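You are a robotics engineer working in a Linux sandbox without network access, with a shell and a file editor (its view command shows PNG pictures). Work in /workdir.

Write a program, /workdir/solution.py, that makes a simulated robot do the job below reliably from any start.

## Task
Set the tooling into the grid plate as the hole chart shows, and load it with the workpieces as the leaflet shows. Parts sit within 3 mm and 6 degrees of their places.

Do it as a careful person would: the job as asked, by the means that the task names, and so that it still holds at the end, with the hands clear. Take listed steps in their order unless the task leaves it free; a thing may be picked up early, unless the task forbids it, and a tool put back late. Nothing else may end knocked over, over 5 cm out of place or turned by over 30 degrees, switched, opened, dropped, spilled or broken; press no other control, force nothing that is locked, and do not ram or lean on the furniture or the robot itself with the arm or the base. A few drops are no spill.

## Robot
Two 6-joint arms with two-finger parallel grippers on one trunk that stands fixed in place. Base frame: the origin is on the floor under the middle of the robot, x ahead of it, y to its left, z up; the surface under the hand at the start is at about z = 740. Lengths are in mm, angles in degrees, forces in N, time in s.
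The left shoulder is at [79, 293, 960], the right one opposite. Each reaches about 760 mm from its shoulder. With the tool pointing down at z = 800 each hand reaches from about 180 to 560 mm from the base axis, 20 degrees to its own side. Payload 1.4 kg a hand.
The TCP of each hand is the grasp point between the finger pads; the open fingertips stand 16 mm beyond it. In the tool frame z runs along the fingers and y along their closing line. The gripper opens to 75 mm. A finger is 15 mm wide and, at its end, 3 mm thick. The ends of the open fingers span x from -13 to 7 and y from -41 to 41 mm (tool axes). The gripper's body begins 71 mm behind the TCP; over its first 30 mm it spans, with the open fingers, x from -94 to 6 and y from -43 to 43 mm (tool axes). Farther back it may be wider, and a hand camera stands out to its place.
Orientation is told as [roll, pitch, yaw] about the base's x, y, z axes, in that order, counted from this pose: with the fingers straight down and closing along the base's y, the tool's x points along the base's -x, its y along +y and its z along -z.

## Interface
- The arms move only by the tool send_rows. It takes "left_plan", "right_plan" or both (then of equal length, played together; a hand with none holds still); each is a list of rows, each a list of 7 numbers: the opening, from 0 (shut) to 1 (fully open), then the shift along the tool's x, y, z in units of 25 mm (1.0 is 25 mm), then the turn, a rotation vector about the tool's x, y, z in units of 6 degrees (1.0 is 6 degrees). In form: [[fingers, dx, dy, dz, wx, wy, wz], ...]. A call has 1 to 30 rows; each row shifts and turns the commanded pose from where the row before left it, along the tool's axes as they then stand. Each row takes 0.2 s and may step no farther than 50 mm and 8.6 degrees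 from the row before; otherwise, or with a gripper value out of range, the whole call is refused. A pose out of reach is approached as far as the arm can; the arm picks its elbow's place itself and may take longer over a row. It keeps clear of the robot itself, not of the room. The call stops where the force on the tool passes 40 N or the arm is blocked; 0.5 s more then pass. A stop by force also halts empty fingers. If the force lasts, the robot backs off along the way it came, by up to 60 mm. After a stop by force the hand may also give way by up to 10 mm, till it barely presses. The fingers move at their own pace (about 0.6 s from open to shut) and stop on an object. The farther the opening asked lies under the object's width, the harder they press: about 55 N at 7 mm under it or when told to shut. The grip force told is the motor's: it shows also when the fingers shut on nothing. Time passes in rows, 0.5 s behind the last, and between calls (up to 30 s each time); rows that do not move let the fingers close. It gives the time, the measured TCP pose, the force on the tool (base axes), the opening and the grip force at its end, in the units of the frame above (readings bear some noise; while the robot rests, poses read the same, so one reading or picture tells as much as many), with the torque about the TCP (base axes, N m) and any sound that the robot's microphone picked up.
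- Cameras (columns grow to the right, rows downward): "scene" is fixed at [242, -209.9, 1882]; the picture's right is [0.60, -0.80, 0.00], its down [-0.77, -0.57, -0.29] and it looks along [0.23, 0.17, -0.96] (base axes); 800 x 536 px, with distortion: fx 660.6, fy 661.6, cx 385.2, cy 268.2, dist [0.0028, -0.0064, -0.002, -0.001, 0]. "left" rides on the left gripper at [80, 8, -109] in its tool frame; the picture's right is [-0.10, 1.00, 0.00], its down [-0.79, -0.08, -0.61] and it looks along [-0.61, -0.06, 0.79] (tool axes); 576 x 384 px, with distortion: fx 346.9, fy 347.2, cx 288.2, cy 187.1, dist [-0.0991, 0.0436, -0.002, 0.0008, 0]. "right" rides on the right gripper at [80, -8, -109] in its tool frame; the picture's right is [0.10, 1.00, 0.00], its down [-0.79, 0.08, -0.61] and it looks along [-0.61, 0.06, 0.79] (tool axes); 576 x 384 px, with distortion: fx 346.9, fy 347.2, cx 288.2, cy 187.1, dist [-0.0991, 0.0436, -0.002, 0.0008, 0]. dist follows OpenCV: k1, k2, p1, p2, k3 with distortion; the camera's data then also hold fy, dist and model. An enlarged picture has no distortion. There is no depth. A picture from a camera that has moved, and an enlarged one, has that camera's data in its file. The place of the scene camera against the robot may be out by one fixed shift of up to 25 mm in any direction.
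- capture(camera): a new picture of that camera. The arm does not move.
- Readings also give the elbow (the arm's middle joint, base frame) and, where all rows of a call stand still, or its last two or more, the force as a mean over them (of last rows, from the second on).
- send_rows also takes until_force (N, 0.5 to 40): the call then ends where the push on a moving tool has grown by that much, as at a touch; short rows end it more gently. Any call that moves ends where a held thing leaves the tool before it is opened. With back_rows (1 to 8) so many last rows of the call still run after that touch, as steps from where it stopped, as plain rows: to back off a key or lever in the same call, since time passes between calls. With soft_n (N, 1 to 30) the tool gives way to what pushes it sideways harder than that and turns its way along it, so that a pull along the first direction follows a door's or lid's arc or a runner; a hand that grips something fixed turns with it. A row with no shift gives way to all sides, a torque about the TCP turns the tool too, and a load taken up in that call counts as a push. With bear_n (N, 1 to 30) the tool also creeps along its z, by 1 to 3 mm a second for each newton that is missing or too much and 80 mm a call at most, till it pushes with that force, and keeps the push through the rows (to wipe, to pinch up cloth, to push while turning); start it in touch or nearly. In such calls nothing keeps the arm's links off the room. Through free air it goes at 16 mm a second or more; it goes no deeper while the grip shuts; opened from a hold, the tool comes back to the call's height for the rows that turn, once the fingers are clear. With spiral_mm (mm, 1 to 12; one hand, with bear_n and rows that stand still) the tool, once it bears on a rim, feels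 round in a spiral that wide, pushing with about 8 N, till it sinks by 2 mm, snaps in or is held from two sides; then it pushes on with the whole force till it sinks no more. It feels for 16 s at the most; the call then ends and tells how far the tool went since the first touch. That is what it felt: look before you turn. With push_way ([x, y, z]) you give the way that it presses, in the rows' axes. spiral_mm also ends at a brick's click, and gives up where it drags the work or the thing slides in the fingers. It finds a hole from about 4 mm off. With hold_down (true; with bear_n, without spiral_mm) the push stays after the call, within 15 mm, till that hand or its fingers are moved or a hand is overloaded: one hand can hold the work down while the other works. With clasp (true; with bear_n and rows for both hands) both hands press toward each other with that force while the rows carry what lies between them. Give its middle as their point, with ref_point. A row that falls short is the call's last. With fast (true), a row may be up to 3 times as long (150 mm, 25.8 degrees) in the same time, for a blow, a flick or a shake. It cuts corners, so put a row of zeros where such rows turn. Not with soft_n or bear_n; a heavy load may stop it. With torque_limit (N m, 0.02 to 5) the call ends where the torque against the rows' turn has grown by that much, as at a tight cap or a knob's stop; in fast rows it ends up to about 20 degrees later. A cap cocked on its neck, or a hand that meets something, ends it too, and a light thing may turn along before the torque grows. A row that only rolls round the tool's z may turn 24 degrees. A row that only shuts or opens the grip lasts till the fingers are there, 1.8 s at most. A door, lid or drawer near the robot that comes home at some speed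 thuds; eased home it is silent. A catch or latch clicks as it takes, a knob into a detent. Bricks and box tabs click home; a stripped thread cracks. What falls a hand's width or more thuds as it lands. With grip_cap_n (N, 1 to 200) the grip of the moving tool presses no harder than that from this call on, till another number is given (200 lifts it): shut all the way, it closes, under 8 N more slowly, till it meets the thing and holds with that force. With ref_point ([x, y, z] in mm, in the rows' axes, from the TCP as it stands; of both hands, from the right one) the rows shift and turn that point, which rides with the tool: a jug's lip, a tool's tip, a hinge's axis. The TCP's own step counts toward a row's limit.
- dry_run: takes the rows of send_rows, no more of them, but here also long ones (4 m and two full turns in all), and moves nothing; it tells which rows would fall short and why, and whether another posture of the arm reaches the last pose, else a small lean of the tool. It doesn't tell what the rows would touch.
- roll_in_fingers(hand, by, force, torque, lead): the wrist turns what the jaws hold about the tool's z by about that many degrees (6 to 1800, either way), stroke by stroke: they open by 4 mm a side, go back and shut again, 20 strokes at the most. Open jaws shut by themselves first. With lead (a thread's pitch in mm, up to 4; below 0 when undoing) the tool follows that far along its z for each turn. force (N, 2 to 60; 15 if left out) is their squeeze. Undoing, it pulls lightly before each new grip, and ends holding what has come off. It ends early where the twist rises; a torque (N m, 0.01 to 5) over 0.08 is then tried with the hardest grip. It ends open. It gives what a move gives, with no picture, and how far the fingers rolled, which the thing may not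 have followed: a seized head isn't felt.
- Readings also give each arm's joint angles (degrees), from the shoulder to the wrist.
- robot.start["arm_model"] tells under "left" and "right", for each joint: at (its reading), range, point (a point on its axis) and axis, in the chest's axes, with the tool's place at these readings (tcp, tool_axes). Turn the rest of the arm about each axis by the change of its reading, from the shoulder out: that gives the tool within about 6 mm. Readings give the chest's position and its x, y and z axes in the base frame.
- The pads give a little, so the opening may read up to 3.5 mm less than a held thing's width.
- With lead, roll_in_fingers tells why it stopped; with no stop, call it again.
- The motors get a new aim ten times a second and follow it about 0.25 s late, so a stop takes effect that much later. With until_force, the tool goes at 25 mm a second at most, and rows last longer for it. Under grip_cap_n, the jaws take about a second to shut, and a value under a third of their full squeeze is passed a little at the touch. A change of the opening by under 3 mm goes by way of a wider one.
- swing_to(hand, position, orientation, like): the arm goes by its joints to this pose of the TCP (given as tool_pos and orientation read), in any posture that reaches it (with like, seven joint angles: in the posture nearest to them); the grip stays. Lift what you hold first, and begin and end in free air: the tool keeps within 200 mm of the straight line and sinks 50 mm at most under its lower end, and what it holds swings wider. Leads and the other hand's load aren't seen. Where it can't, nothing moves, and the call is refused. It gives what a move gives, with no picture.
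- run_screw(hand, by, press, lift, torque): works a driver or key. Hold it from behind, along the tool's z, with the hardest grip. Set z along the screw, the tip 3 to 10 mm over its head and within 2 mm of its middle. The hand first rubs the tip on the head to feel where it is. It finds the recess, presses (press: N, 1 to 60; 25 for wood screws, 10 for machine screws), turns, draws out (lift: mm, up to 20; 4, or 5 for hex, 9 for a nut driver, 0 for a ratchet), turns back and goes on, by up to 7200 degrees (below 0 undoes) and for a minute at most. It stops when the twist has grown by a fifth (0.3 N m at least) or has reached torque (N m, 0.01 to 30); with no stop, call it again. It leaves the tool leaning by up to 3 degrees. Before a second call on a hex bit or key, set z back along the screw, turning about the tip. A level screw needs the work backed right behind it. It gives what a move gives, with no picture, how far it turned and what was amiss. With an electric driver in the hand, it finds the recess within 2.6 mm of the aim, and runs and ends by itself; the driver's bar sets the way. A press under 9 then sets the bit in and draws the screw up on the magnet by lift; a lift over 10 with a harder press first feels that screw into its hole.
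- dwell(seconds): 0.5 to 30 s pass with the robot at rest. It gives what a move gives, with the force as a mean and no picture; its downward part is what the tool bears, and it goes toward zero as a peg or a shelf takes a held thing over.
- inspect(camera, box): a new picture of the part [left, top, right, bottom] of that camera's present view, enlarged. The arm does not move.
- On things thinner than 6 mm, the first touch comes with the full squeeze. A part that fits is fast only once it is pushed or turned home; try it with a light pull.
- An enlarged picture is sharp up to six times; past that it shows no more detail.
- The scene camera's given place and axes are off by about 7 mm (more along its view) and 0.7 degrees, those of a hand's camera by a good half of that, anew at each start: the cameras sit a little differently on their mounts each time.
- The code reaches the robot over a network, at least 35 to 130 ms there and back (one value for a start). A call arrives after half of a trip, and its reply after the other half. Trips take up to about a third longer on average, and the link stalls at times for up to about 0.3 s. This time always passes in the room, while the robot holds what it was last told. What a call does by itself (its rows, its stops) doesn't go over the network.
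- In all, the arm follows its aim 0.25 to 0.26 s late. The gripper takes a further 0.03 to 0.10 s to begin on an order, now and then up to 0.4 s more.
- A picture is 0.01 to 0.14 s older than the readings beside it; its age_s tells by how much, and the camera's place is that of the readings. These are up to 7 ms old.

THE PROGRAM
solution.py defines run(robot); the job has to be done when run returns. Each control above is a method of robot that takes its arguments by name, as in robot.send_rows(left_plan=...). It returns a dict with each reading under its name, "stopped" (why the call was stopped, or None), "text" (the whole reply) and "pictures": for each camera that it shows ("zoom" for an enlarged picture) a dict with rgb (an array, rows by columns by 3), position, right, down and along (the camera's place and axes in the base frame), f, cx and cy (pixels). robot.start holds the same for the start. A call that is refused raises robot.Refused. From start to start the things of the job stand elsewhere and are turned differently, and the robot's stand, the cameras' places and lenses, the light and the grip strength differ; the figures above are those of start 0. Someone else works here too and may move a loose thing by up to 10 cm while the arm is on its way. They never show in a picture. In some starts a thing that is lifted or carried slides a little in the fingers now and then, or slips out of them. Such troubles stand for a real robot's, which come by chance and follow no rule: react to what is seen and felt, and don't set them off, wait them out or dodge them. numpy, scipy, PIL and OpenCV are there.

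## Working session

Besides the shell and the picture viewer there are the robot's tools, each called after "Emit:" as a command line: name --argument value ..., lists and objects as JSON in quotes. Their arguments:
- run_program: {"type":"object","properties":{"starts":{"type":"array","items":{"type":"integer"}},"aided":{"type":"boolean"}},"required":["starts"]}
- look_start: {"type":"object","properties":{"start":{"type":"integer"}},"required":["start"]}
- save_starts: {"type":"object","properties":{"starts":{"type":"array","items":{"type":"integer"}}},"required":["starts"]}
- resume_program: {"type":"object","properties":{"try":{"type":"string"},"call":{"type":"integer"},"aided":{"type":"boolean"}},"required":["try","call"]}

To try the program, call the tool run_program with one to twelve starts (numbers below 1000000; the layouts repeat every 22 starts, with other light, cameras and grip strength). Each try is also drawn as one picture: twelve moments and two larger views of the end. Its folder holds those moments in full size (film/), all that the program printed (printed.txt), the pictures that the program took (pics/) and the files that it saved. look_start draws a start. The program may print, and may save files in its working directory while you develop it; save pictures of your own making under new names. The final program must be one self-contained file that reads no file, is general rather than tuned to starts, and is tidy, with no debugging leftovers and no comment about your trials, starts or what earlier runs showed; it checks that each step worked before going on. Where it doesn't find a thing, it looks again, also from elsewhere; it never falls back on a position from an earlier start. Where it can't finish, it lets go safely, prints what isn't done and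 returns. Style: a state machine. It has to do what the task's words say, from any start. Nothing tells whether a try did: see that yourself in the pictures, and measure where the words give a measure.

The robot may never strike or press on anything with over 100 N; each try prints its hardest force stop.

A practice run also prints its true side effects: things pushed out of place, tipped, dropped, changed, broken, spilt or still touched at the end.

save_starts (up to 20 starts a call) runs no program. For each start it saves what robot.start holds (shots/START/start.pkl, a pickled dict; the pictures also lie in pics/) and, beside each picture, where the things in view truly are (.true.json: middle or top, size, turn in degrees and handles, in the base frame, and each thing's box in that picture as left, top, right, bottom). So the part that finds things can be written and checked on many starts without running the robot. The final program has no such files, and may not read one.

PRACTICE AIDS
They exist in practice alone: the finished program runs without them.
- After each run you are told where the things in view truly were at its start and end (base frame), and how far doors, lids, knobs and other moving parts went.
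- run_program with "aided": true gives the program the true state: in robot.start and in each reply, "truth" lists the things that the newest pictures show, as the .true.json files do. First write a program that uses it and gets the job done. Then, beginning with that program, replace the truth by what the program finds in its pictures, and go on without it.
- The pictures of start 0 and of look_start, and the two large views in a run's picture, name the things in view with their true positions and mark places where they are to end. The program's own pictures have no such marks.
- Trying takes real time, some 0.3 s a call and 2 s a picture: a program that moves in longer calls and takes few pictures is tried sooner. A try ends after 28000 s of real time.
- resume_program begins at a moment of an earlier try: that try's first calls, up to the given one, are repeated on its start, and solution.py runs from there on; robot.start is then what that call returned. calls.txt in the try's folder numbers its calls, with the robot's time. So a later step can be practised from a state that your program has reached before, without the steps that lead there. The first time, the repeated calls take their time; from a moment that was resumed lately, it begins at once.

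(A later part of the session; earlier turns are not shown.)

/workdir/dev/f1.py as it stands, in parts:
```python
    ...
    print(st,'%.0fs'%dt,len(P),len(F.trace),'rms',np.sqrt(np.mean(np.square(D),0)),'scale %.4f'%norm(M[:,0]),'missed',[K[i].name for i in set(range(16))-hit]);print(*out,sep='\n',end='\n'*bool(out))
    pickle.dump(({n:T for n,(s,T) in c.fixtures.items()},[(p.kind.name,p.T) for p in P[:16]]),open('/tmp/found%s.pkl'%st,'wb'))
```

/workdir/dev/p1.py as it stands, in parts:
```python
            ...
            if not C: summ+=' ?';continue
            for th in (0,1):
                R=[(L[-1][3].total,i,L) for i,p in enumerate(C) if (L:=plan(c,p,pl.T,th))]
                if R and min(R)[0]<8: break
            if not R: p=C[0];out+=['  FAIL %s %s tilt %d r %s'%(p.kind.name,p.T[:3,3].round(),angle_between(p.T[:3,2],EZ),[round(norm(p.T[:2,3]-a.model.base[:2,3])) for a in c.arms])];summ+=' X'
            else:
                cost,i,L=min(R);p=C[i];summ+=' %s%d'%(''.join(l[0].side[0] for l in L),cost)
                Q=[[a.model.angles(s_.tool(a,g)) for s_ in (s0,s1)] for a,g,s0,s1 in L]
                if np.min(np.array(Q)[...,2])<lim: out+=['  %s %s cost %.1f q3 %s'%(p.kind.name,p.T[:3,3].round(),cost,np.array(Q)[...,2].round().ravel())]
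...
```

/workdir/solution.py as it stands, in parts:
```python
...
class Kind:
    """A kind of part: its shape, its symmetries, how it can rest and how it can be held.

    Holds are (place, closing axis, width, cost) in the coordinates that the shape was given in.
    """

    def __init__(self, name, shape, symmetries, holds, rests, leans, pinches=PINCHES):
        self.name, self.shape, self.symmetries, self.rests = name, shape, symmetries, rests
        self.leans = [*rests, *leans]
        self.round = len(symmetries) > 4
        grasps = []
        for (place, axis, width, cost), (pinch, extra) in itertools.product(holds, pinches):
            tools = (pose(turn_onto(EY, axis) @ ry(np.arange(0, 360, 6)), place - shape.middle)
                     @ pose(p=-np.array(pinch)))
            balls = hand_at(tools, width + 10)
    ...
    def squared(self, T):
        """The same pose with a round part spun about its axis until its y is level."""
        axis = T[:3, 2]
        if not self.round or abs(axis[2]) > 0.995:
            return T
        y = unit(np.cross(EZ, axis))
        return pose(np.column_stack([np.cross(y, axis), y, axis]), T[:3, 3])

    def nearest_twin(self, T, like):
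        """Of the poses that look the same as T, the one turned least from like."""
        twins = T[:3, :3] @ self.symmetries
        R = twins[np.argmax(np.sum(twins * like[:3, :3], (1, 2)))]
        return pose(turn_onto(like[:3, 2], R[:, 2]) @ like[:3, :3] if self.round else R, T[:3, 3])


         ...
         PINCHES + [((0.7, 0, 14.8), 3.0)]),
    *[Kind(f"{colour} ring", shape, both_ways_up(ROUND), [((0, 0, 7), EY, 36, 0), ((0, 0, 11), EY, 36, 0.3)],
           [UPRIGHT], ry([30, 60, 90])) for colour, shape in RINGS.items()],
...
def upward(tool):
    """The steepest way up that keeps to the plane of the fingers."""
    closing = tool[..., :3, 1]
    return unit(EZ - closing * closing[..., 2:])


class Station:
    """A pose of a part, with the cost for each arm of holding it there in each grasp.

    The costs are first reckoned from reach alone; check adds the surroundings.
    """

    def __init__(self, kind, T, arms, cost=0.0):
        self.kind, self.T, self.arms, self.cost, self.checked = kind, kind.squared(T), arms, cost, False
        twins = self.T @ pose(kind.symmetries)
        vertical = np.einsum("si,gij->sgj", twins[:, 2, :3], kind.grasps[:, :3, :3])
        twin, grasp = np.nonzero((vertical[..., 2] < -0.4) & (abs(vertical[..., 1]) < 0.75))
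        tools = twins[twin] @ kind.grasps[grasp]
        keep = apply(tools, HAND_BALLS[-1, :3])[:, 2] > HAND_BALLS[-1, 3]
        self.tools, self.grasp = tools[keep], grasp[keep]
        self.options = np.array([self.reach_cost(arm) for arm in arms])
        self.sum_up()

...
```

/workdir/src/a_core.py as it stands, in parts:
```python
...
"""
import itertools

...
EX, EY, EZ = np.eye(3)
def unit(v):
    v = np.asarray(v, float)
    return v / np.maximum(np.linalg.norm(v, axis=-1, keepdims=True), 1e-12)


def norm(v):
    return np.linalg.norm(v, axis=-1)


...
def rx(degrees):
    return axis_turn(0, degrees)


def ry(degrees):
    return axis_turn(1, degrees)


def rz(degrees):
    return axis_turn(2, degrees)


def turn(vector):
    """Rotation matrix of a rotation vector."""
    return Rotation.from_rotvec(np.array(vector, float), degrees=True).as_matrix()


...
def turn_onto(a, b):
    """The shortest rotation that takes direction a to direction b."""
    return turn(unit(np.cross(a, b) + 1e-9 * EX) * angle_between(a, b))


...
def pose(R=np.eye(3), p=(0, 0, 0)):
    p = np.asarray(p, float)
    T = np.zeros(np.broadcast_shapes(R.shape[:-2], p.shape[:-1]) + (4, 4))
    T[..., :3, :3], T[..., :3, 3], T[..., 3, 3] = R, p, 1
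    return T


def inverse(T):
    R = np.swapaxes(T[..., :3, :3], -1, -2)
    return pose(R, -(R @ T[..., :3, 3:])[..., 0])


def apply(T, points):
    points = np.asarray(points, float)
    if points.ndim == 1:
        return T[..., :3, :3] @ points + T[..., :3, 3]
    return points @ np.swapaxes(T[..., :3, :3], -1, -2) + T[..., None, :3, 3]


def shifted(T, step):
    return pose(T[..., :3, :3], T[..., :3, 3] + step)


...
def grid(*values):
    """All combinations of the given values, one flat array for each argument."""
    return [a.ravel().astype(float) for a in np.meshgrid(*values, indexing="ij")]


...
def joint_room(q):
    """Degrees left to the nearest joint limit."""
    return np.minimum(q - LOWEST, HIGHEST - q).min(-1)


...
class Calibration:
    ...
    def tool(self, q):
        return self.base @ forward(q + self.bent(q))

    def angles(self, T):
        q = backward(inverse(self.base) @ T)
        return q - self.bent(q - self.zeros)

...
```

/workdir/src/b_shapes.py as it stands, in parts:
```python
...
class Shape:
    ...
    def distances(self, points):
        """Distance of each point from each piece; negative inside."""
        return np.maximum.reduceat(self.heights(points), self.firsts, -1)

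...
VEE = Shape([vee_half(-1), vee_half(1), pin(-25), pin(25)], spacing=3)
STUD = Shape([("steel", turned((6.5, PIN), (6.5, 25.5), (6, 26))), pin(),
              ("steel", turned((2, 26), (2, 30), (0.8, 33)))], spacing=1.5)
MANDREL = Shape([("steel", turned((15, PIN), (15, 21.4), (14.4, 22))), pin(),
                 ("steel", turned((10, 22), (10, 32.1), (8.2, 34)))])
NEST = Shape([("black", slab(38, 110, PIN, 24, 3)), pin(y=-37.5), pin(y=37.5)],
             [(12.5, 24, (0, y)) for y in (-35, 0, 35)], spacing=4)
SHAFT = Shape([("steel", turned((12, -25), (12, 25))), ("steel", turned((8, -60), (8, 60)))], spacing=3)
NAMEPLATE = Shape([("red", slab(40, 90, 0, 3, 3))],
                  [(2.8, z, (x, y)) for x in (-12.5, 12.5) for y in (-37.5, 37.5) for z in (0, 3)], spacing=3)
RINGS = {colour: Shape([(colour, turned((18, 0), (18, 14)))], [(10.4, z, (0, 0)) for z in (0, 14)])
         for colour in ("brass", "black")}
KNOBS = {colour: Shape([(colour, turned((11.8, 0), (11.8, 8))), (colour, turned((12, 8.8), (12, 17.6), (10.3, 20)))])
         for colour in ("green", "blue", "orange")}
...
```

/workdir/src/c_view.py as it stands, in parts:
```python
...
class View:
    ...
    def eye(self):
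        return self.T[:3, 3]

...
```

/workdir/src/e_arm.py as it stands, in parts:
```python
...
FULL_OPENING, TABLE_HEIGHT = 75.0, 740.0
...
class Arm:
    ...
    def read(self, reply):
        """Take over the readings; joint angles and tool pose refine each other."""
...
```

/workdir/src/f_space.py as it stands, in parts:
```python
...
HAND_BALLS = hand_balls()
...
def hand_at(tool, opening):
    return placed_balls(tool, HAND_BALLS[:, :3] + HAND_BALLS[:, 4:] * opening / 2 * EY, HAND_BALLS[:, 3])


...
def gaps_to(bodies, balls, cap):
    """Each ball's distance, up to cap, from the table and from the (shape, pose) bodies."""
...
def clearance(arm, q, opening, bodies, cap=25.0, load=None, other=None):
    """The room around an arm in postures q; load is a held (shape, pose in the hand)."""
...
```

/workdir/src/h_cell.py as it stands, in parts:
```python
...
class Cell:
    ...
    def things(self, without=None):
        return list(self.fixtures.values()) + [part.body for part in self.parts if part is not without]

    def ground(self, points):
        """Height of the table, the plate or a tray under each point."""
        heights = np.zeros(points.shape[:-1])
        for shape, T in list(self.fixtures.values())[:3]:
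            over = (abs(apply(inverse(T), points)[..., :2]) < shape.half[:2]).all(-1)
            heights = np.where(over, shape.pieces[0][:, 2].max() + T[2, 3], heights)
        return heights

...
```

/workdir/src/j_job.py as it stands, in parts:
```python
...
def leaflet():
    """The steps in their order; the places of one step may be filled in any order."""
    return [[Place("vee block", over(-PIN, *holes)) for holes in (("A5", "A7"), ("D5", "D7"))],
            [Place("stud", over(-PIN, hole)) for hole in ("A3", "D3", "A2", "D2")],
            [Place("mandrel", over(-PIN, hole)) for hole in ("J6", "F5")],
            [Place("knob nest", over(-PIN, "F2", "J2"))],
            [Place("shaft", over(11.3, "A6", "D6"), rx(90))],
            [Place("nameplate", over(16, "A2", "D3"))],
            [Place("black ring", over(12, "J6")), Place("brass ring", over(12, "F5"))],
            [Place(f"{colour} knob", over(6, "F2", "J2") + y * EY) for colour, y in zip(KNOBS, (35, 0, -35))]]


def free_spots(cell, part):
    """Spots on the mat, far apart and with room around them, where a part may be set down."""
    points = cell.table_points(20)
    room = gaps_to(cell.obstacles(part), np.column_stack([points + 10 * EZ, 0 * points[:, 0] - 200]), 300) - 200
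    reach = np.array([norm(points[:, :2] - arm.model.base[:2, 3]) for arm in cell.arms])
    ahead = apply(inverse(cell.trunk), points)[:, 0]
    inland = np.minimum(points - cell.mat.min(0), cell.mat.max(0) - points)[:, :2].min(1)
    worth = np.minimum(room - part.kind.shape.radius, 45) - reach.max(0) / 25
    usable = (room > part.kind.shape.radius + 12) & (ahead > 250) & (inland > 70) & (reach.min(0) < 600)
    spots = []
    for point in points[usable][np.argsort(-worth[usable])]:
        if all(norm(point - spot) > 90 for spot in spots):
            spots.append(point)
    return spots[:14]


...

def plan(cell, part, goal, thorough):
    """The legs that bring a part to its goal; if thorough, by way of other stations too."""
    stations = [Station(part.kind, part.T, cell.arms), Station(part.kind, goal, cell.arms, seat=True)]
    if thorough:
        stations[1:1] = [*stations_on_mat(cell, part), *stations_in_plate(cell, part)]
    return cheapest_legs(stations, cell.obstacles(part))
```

```bash
cd /workdir && python - <<'E'
s=open('src/j_job.py').read()
a=s.index("    room = gaps_to(cell");b=s.index("    reach = np.array")
s=s[:a]+'''    edges = np.vstack([apply(T, shape.edges[:, :3]) for shape, T in cell.things(part)])
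    room = cKDTree(edges[:, :2]).query(points[:, :2])[0] * (cell.ground(points) == 0)
'''+s[b:]
open('src/j_job.py','w').write(s)
E
export OMP_NUM_THREADS=1; python dev/p1.py -50 $(seq 44 54) > /tmp/a.txt & python dev/p1.py -50 $(seq 55 65) > /tmp/b.txt; wait; cat /tmp/a.txt /tmp/b.txt
```

```text
44  23s  l1 lr12 r0 r0 r0 ll9 r2 r3 r5 rr14 r2 r1 r1 r0 rr6 r0
45   8s  l1 l4 r0 l0 l2 ll10 r1 r4 r1 r1 r2 r2 r0 r2 r0 r0
46   3s  l5 lr7 r0 r0 r0 l1 r1 r1 r2 r4 r3 r1 r0 r0 r0 r3
  vee block [ 62. 471.  18.] cost 5.2 q3 [ 21. -51.]
47   3s  l6 lr12 r0 r0 r0 l2 r1 lr7 r4 r3 r4 r5 r2 r0 r1 r0
  vee block [-183.  405.   18.] cost 6.2 q3 [ 44. -55.]
48   6s  r1 l5 l0 l0 l1 l3 r2 r4 r0 r8 r2 r1 r1 r0 r0 r0
  vee block [ 67. 440.  18.] cost 6.0 q3 [-27. -53.]
49   2s  l0 l1 l0 l1 l1 l1 r2 l1 l2 r5 r4 r1 r1 l1 r1 r1
50   6s  l0 l7 l0 l0 l0 X l2 X l2 l1 r4 r1 X l3 r2 r2
  vee block [ 90. 486.  18.] cost 7.0 q3 [-25. -54.]
  FAIL stud [137.   7.  17.] tilt 1 r [658, 714]
  FAIL mandrel [113. 364.  16.] tilt 45 r [608, 936]
  FAIL brass ring [ 119. -152.   16.] tilt 33 r [713, 629]
51   9s  l1 lr15 l0 r0 l0 l0 r1 r2 r0 rr15 r2 r1 r1 r0 r1 r0
52  19s  l2 lr11 r0 l1 X X r1 l6 lr9 rr18 r5 r2 r1 r1 r2 r1
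  FAIL stud [123. 131.  18.] tilt 1 r [695, 705]
  FAIL stud [135.  49.  17.] tilt 0 r [745, 686]
  shaft [128. -61.  12.] cost 18.3 q3 [-50.  19.  40. -24.]
  nameplate [   7. -305.   22.] cost 5.8 q3 [-51. -24.]
53  10s  r2 X r0 r0 l0 ll15 r1 l6 X r4 r3 r1 r2 r1 r2 r5
  FAIL vee block [146. 120.  18.] tilt 0 r [737, 734]
  stud [-11. 428.   7.] cost 15.4 q3 [-60.  51.  33.  -1.]
  FAIL knob nest [-74. 146.  12.] tilt 33 r [524, 565]
54   3s  l1 lr18 r0 r0 l0 l4 r1 l3 r0 r1 r2 r1 r1 r2 r3 r3
  vee block [139. 146.  18.] cost 18.4 q3 [-62.  -0.  57. -23.]
55  10s  l0 l1 l0 l0 l0 l0 l3 l5 r1 l2 r3 r1 r1 rr9 r2 r0
56   5s  l6 l6 l0 l0 l2 X r1 l1 r1 r4 r6 r1 r2 l1 r2 r1
  vee block [ 74. 470.  18.] cost 6.4 q3 [-17. -55.]
  vee block [131. 274.  18.] cost 6.2 q3 [-21. -52.]
  FAIL stud [217.  48.   7.] tilt 95 r [720, 798]
57  14s  l0 l1 l0 l2 ll11 X r1 l1 l1 l3 r3 r1 l1 r2 l1 r1
  FAIL stud [118. 139.   7.] tilt 89 r [593, 776]
58   4s  l1 l3 l0 l0 l0 l0 l4 r10 l3 l5 rl21 r2 r2 r2 r2 r2
  mandrel [151. -87.  17.] cost 10.3 q3 [-63.  -6.]
  nameplate [   0. -312.   21.] cost 21.1 q3 [-55.   6.   5. -44.]
59   8s  l1 r1 r0 r0 l0 r6 r1 l5 r1 rr16 r4 r0 r1 r1 r1 r1
  stud [128.  33.  18.] cost 6.7 q3 [-53.  22.]
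60   2s  l1 l7 l0 l0 l1 l5 r1 l1 l1 r4 r5 r1 r1 l1 r1 r3
  vee block [-248.  318.   18.] cost 7.5 q3 [ 39. -56.]
61  11s  l3 r7 l0 l1 l0 l2 lr7 lr9 r4 rr23 X r5 r1 r1 r1 r2
  shaft [ 177. -214.   15.] cost 23.3 q3 [-59.   4.  20. -37.]
  FAIL nameplate [  19. -321.   20.] tilt 0 r [894, 565]
62   6s  l0 l1 l0 l0 l0 l1 l2 l1 l2 rl14 r3 r2 r1 l3 r2 r0
63   3s  l0 l0 l0 l0 l0 l0 l2 l1 lr7 r4 r3 r1 r1 r1 r1 r2
64  12s  l0 l2 l0 l0 l0 ll7 l1 l1 l1 ll16 l6 l1 r6 l2 l2 r2
  brass ring [  32. -425.    7.] cost 6.6 q3 [-20. -51.]
65   9s  l0 l0 l0 l0 l1 ll9 l1 l2 l0 l0 l6 r1 l1 r2 l3 l2
  nameplate [ -24. -309.   21.] cost 7.0 q3 [-51.  -8.]
```

```bash
cd /workdir && cat > src/g_plan.py <<'E'
from f_space import *  # dev
# ------------------------------------------------------------ grasps and plans

# Where on the pads (tool frame) a part may be pinched, and what that costs.
PINCHES = [((-1, 0, 9), 0.0), ((-2.5, 0, 12.5), 0.8), ((3, 0, 12.5), 0.8)]
EDGE_PINCHES = PINCHES + [((1, 0, 14.8), 2.0), ((5.4, 0, 14.8), 2.5), ((-3.3, 0, 14.8), 2.5)]
ROUND = rz(np.arange(0, 360, 15))
HALF_TURNS = rz(np.array([0, 180]))
UPRIGHT, LYING = np.eye(3), ry(90)
HOVER = 32.0


def both_ways_up(symmetries):
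    return np.concatenate([symmetries, rx(180) @ symmetries])


class Kind:
    """A kind of part: its shape, its symmetries, how it can rest and how it can be held.

    Holds are (place, closing axis, width, cost); they and the ends of the pins are given
    in the coordinates that the shape was given in.  A part is set down in one of its rests
    and may also be found in one of its leans.
    """

    def __init__(self, name, shape, symmetries, holds, rests, leans, pins=(), pinches=PINCHES):
        self.name, self.shape, self.symmetries, self.round = name, shape, symmetries, len(symmetries) > 4
        self.rests, self.leans, self.pins = rests, [*rests, *leans], np.reshape(pins, (-1, 3)) - shape.middle
        grasps = []
        for (place, axis, width, cost), (pinch, extra) in itertools.product(holds, pinches):
            tools = (pose(turn_onto(EY, axis) @ ry(np.arange(0, 360, 6)), place - shape.middle)
                     @ pose(p=-np.array(pinch)))
            balls = hand_at(tools, width + 10)
            free = (shape.distances(balls[..., :3]).min(-1) > balls[..., 3]).all(-1)
            grasps += [(tool, width, cost + extra) for tool in tools[free]]
        self.grasps, self.widths, self.costs = map(np.array, zip(*grasps))

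    def held_as(self, in_hand, width):
        """This kind with no other grasp than the given one."""
        kind = copy.copy(self)
        kind.grasps, kind.widths, kind.costs = inverse(in_hand)[None], np.array([width]), np.zeros(1)
        return kind

    def squared(self, T):
        """The same pose with a round part spun about its axis until its y is level."""
        axis = T[:3, 2]
        if not self.round or abs(axis[2]) > 0.995:
            return T
        y = unit(np.cross(EZ, axis))
        return pose(np.column_stack([np.cross(y, axis), y, axis]), T[:3, 3])

    def nearest_twin(self, T, like):
        """Of the poses that look the same as T, the one turned least from like."""
        twins = T[:3, :3] @ self.symmetries
        R = twins[np.argmax(np.sum(twins * like[:3, :3], (1, 2)))]
        return pose(turn_onto(like[:3, 2], R[:, 2]) @ like[:3, :3] if self.round else R, T[:3, 3])


KINDS = {kind.name: kind for kind in [
    Kind("vee block", VEE, HALF_TURNS,
         [((0, 0, 20.5), EY, 20, 0), ((0, 0, 25), EX, 66, 1.5), ((0, 0, 31), EX, 66, 2)]
         + [((side * x, 0, z), EY, 20, cost) for side in (-1, 1) for x, z, cost in ((20, 25, 0.4), (26, 30, 2))],
         [UPRIGHT, rx(90)], rx([45, 180]), [(-25, 0, 0), (25, 0, 0)]),
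    Kind("stud", STUD, ROUND, [((0, 0, 18.5), EY, 13, 0), ((0, 0, 22), EY, 13, 0.2), ((0, 0, 13), EY, 13, 2)],
         [UPRIGHT, LYING], ry([45]), [(0, 0, 0)]),
    Kind("mandrel", MANDREL, ROUND, [((0, 0, 17), EY, 30, 0), ((0, 0, 29.5), EY, 20, 0.5)],
         [UPRIGHT], ry([42, 80, 115, 180]), [(0, 0, 0)]),
    Kind("knob nest", NEST, HALF_TURNS, [((0, y, 19), EX, 38, abs(y) / 40) for y in (0, -22, 22, -44, 44)],
         [UPRIGHT, LYING], ry([32, 180]), [(0, -37.5, 0), (0, 37.5, 0)]),
    Kind("shaft", SHAFT, both_ways_up(ROUND),
         [((0, 0, 0), EY, 24, 0), ((0, 0, 15), EY, 24, 0.5), ((0, 0, 34), EY, 16, 2), ((0, 0, 50), EY, 16, 3)],
         [LYING], ry([80])),
    Kind("nameplate", NAMEPLATE, both_ways_up(HALF_TURNS),
         [((0, y, 1.5), ry(slant) @ EX, 40, y / 30 + abs(slant) / 5) for y in (0, 14, 36)
          for slant in (0, -6, 6, -12, 12)], [UPRIGHT], [rx(12), ry(25)], pinches=EDGE_PINCHES),
    *[Kind(f"{colour} ring", shape, both_ways_up(ROUND), [((0, 0, 7), EY, 36, 0), ((0, 0, 11), EY, 36, 0.2)],
           [UPRIGHT], ry([30, 60, 90])) for colour, shape in RINGS.items()],
    *[Kind(f"{colour} knob", shape, ROUND,
           [((0, 0, 10), EY, 24, 0), ((0, 0, 15.5), EY, 24, 0.2), ((0, 0, 10), EZ, 20, 0.5)],
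           [UPRIGHT, LYING], ry([40, 140, 180])) for colour, shape in KNOBS.items()]]}


def upward(tool):
    """The steepest way up that keeps to the plane of the fingers."""
    closing = tool[..., :3, 1]
    return unit(EZ - closing * closing[..., 2:])


class Station:
    """A pose of a part, with the cost for each arm of holding it there in each grasp.

    The costs are first reckoned from reach alone; check adds the surroundings.  A seat
    guides its part, and a loose part may be gripped askew: the jaws turn it as they close.
    """

    def __init__(self, kind, T, arms, cost=0.0, seat=False, askew=False):
        self.kind, self.T, self.arms, self.cost, self.seat, self.checked = kind, kind.squared(T), arms, cost, seat, False
        twins, choices = self.T @ pose(kind.symmetries), []
        for twist in np.column_stack(grid(range(-30, 31, 15), 0, range(-30, 31, 15))):
            if norm(twist) <= 35 * askew:
                grasps = kind.grasps @ pose(turn(twist), 12 * EZ) @ pose(p=-12 * EZ)
                vertical = np.einsum("si,gij->sgj", twins[:, 2, :3], grasps[:, :3, :3])
                twin, grasp = np.nonzero((vertical[..., 2] < -0.35) & (abs(vertical[..., 1]) < 0.75))
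                tools = twins[twin] @ grasps[grasp]
                keep = apply(tools, HAND_BALLS[-1, :3])[:, 2] > HAND_BALLS[-1, 3]
                tools, grasp = tools[keep], grasp[keep]
                options = np.array([self.reach_cost(arm, tools) + kind.costs[grasp] + norm(twist) / 6 for arm in arms])
                opening = np.minimum(kind.widths[grasp] + 11 + 0.4 * norm(twist), FULL_OPENING)
                keep = np.isfinite(options).any(0)
                choices.append((tools[keep], grasp[keep], opening[keep], options.T[keep]))
        self.tools, self.grasp, self.openings, options = map(np.concatenate, zip(*choices))
        self.options = options.T.copy()
        self.sum_up()

    @staticmethod
    def reach_cost(arm, tools):
        q, above = (arm.model.angles(shifted(tools, lift * EZ)) for lift in (0, HOVER))
        room = np.minimum(joint_room(q), joint_room(above) + 2)
        cost = (np.maximum(-15 - q[:, 2], 0) / 20) ** 2 + (np.maximum(-46 - q[:, 2], 0) / 4) ** 2
        cost += np.maximum(8 - room, 0) / 8 + norm(q[:, 4:] / [90, 200]) ** 2
        return np.where(room > 2, cost + 8 * tools[:, 2, 1] ** 2 + 1 + tools[:, 2, 2], np.inf)

    def sum_up(self):
        self.costs = np.full((len(self.arms), len(self.kind.grasps)), np.inf)
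        for costs, options in zip(self.costs, self.options):
            np.minimum.at(costs, self.grasp, options)

    def check(self, bodies):
        for arm, options in zip(self.arms, self.options):
            possible = np.flatnonzero(np.isfinite(options))
            for chosen in np.split(possible, range(0, len(possible), 2000))[1:]:
                tools, opening = shifted(self.tools[chosen], 2 * self.seat * EZ), self.openings[chosen, None, None]
                shut = hand_at(tools, self.kind.widths[self.grasp[chosen], None, None])[:, :60]
                room = np.minimum(clearance(arm, arm.model.angles(tools), opening, bodies, 4),
                                  gaps_to(bodies, shut, 4).min(-1))
                around = gaps_to([(self.kind.shape, self.T)], hand_at(tools, opening)[:, :60], 4).min(-1)
                options[chosen] += np.where((room > 0) & (around > 1.5), (4 - room) ** 2 / 8, np.inf)
        self.checked = True
        self.sum_up()

    def choice(self, arm, grasp):
        """The best tool pose for a grasp, and how far the fingers open around it."""
        best = np.argmin(np.where(self.grasp == grasp, self.options[self.arms.index(arm)], np.inf))
        return self.tools[best], self.openings[best]


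def cheapest_legs(stations, bodies, most=4):
    """The cheapest way to carry a part from the first station to the last, and its cost.

    Each leg is (arm, grasp, from station, to station).
    """
    while True:
        costs = np.array([station.costs.ravel() for station in stations])
        stay = np.array([station.cost for station in stations])
        reached, ways = np.where(np.arange(len(stations)) == 0, 0, np.inf), [[]] * len(stations)
        for _ in range(most):
            picking = reached[:, None] + costs
            total = picking.min(0) + costs + stay[:, None]
            holds = total.argmin(1)
            better = total.min(1) < reached
            ways = [ways[source] + [(hold, source, k)] if better[k] else ways[k]
                    for k, (hold, source) in enumerate(zip(holds, picking.argmin(0)[holds]))]
            reached = np.minimum(reached, total.min(1))
        unchecked = {k for _, *ends in ways[-1] for k in ends if not stations[k].checked}
        for k in unchecked:
            stations[k].check(bodies)
        if not unchecked:
            count = len(stations[0].kind.grasps)
            return reached[-1], [(stations[0].arms[hold // count], hold % count, stations[a], stations[b])
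                                 for hold, a, b in ways[-1]]
E
sed -i 's/^import itertools/import copy\nimport itertools/' src/a_core.py
python - <<'E'
s=open('src/j_job.py').read()
s=s.replace('''def plan(cell, part, goal, thorough):
    """The legs that bring a part to its goal; if thorough, by way of other stations too."""
    stations = [Station(part.kind, part.T, cell.arms), Station(part.kind, goal, cell.arms, seat=True)]
    if thorough:
''','''def plan(cell, part, goal, effort):
    """Cost and legs for bringing a part to its goal; with more effort by detours, then also gripped askew."""
    stations = [Station(part.kind, part.T, cell.arms, askew=effort > 1), Station(part.kind, goal, cell.arms, seat=True)]
    if effort:
''')
open('src/j_job.py','w').write(s)
s=open('dev/p1.py').read()
s=s.replace("for th in (0,1):","for th in (0,1,2):").replace("[(L[-1][3].total,i,L) for i,p in enumerate(C) if (L:=plan(c,p,pl.T,th))]","[(L[0],i,L[1]) for i,p in enumerate(C) if (L:=plan(c,p,pl.T,th))[1]]").replace("min(R)[0]<8","min(R)[0]<8+8*th")
s=s.replace("s_.tool(a,g)","s_.choice(a,g)[0]").replace("for l in L),cost)","for l in L)+'*'*int(L[0][2].choice(*L[0][:2])[1]>p.kind.widths[L[0][1]]+11.5),cost)")
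open('dev/p1.py','w').write(s)
s=open('dev/f1.py').read()
s=s.replace("for p in P[:16]])","for p in P])")
open('dev/f1.py','w').write(s)
E
export OMP_NUM_THREADS=1; python dev/f1.py 56 >/dev/null; python dev/p1.py -52 $(seq 44 54) > /tmp/a.txt & python dev/p1.py -52 $(seq 55 65) > /tmp/b.txt; wait; cat /tmp/a.txt /tmp/b.txt
```

```text
44  57s  l1 lr13 r0 r0 r0 lr9 r3 r3 r*3 r*10 r2 r1 r1 r0 rr6 r0
45  19s  l1 l4 r0 l0 l2 ll10 r1 r4 r1 r1 r2 r2 r0 r2 r1 r0
46   6s  l6 lr7 r0 r0 r0 l1 r1 r3 r2 r4 r3 r1 r1 r0 r0 r3
47  10s  lr8 lr13 r0 r0 r0 l2 r1 lr7 r5 r3 r5 r5 r2 r1 r1 r0
48  12s  r1 l8 l0 l0 l1 l3 r3 r4 r0 r8 r2 r1 r1 r0 r0 r0
49   4s  l0 l1 l0 l1 l1 l1 r2 l3 l2 r5 r4 r2 r2 l1 r2 r1
50  22s  l0 ll12 l0 l0 l0 l*7 l2 X l2 l1 r4 r2 r*13 l3 r2 r2
  FAIL mandrel [113. 364.  16.] tilt 45 r [608, 936]
51  21s  l1 lr18 l0 r0 l0 l0 r1 r2 r0 rr15 r2 r1 r2 r0 r1 r0
52  75s  l2 lr13 r0 l1 r*12 l*13 r1 l7 lr9 rr20 r6 r2 r2 r1 r2 r1
53  49s  r2 lr*42 r0 r0 l0 l*9 r2 l7 r*7 r4 r3 r2 r2 r1 r2 r5
  vee block [146. 120.  18.] cost 42.1 q3 [-61.  48.  50. -16.]
54  14s  l1 l*11 r0 r0 l0 l5 r1 l3 r0 r1 r2 r1 r1 r2 r3 r3
55  20s  l0 l1 l0 l0 l0 l0 l3 l6 r1 l2 r3 r2 r1 rr9 r2 r1
56  23s  ll11 l9 l0 l0 l2 X r2 l1 r1 r4 r6 r1 r2 l2 r2 r1
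  vee block [131. 274.  18.] cost 10.0 q3 [-21. -52.]
  FAIL stud [216.  48.   7.] tilt 95 r [718, 797]
57  39s  l0 l1 l0 l2 ll11 X r2 l1 l1 l3 r3 r2 l2 r2 l1 r2
  FAIL stud [118. 139.   7.] tilt 89 r [593, 776]
58  12s  l1 l3 l0 l0 l0 l0 l4 r*13 l3 l5 r10 r2 r2 r2 r2 r2
59  22s  l1 r1 r0 r0 l0 r9 r2 l5 r1 r*12 r4 r0 r1 r1 r1 r2
  stud [128.  33.  18.] cost 9.9 q3 [-53.  22.]
60   5s  l1 ll7 l0 l0 l1 l5 r2 l2 l1 r4 r6 r2 r1 l1 r1 r3
61  64s  l3 r7 l0 l1 l0 l2 lr8 lr10 r4 rr28 r*9 r5 r2 r2 r1 r2
  shaft [ 177. -214.   15.] cost 28.4 q3 [-55.   8.  20. -37.]
62  21s  l0 l1 l0 l0 l1 l1 l2 l2 l2 r*13 r3 r2 r2 l3 r2 r1
63   7s  l0 l0 l0 l0 l0 l0 l2 l2 lr7 r4 r3 r1 r2 r1 r1 r2
64  49s  l0 l2 l0 l0 l0 ll7 l1 l1 l1 ll*26 l7 l1 rl7 l2 l2 r2
  shaft [ 132. -118.   12.] cost 26.1 q3 [-56.  45. -12. -16.]
65  48s  l0 l0 l0 l0 l1 ll9 l2 l2 l0 l0 l8 r1 l1 r2 l3 l2
```

```bash
cd /workdir && wc -l src/*.py dev/*.py && cat dev/build.sh
```

```text
   248 src/a_core.py
   159 src/b_shapes.py
   141 src/c_view.py
   100 src/d_fit.py
   158 src/e_arm.py
   115 src/f_space.py
   169 src/g_plan.py
   169 src/h_cell.py
   238 src/i_find.py
    74 src/j_job.py
     6 dev/a10.py
    18 dev/a3.py
    11 dev/a3b.py
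    12 dev/a7.py
    13 dev/a9.py
    92 dev/base.py
    38 dev/boot.py
    31 dev/cal1.py
    32 dev/cal2.py
    40 dev/cal3.py
    15 dev/e1.py
    18 dev/e10.py
     6 dev/e11.py
    26 dev/e2.py
    31 dev/e3.py
    32 dev/e4.py
    16 dev/e5.py
    18 dev/e6.py
    46 dev/e7.py
    84 dev/e8.py
    22 dev/e9.py
    18 dev/f1.py
    15 dev/f2.py
    27 dev/ins.py
    79 dev/lab.py
    68 dev/ld.py
    21 dev/m1.py
    46 dev/m2.py
     8 dev/m3.py
    10 dev/m4.py
     7 dev/mont.py
    26 dev/p1.py
    77 dev/plate0.py
    17 dev/plot.py
    16 dev/rec.py
    23 dev/t_cal.py
     8 dev/tab.py
  2644 total
#!/bin/bash
# usage: [FINAL=1] build.sh file...   (concatenate; '# dev' imports always dropped, other '# dev' lines only if FINAL)
cd /workdir; pat='^from .*  # dev$'; [ -n "$FINAL" ] && pat='  # dev$'
for f in "$@"; do grep -v "$pat" $f; echo; echo; done | head -n -2 > solution.py; python -m py_compile solution.py
```

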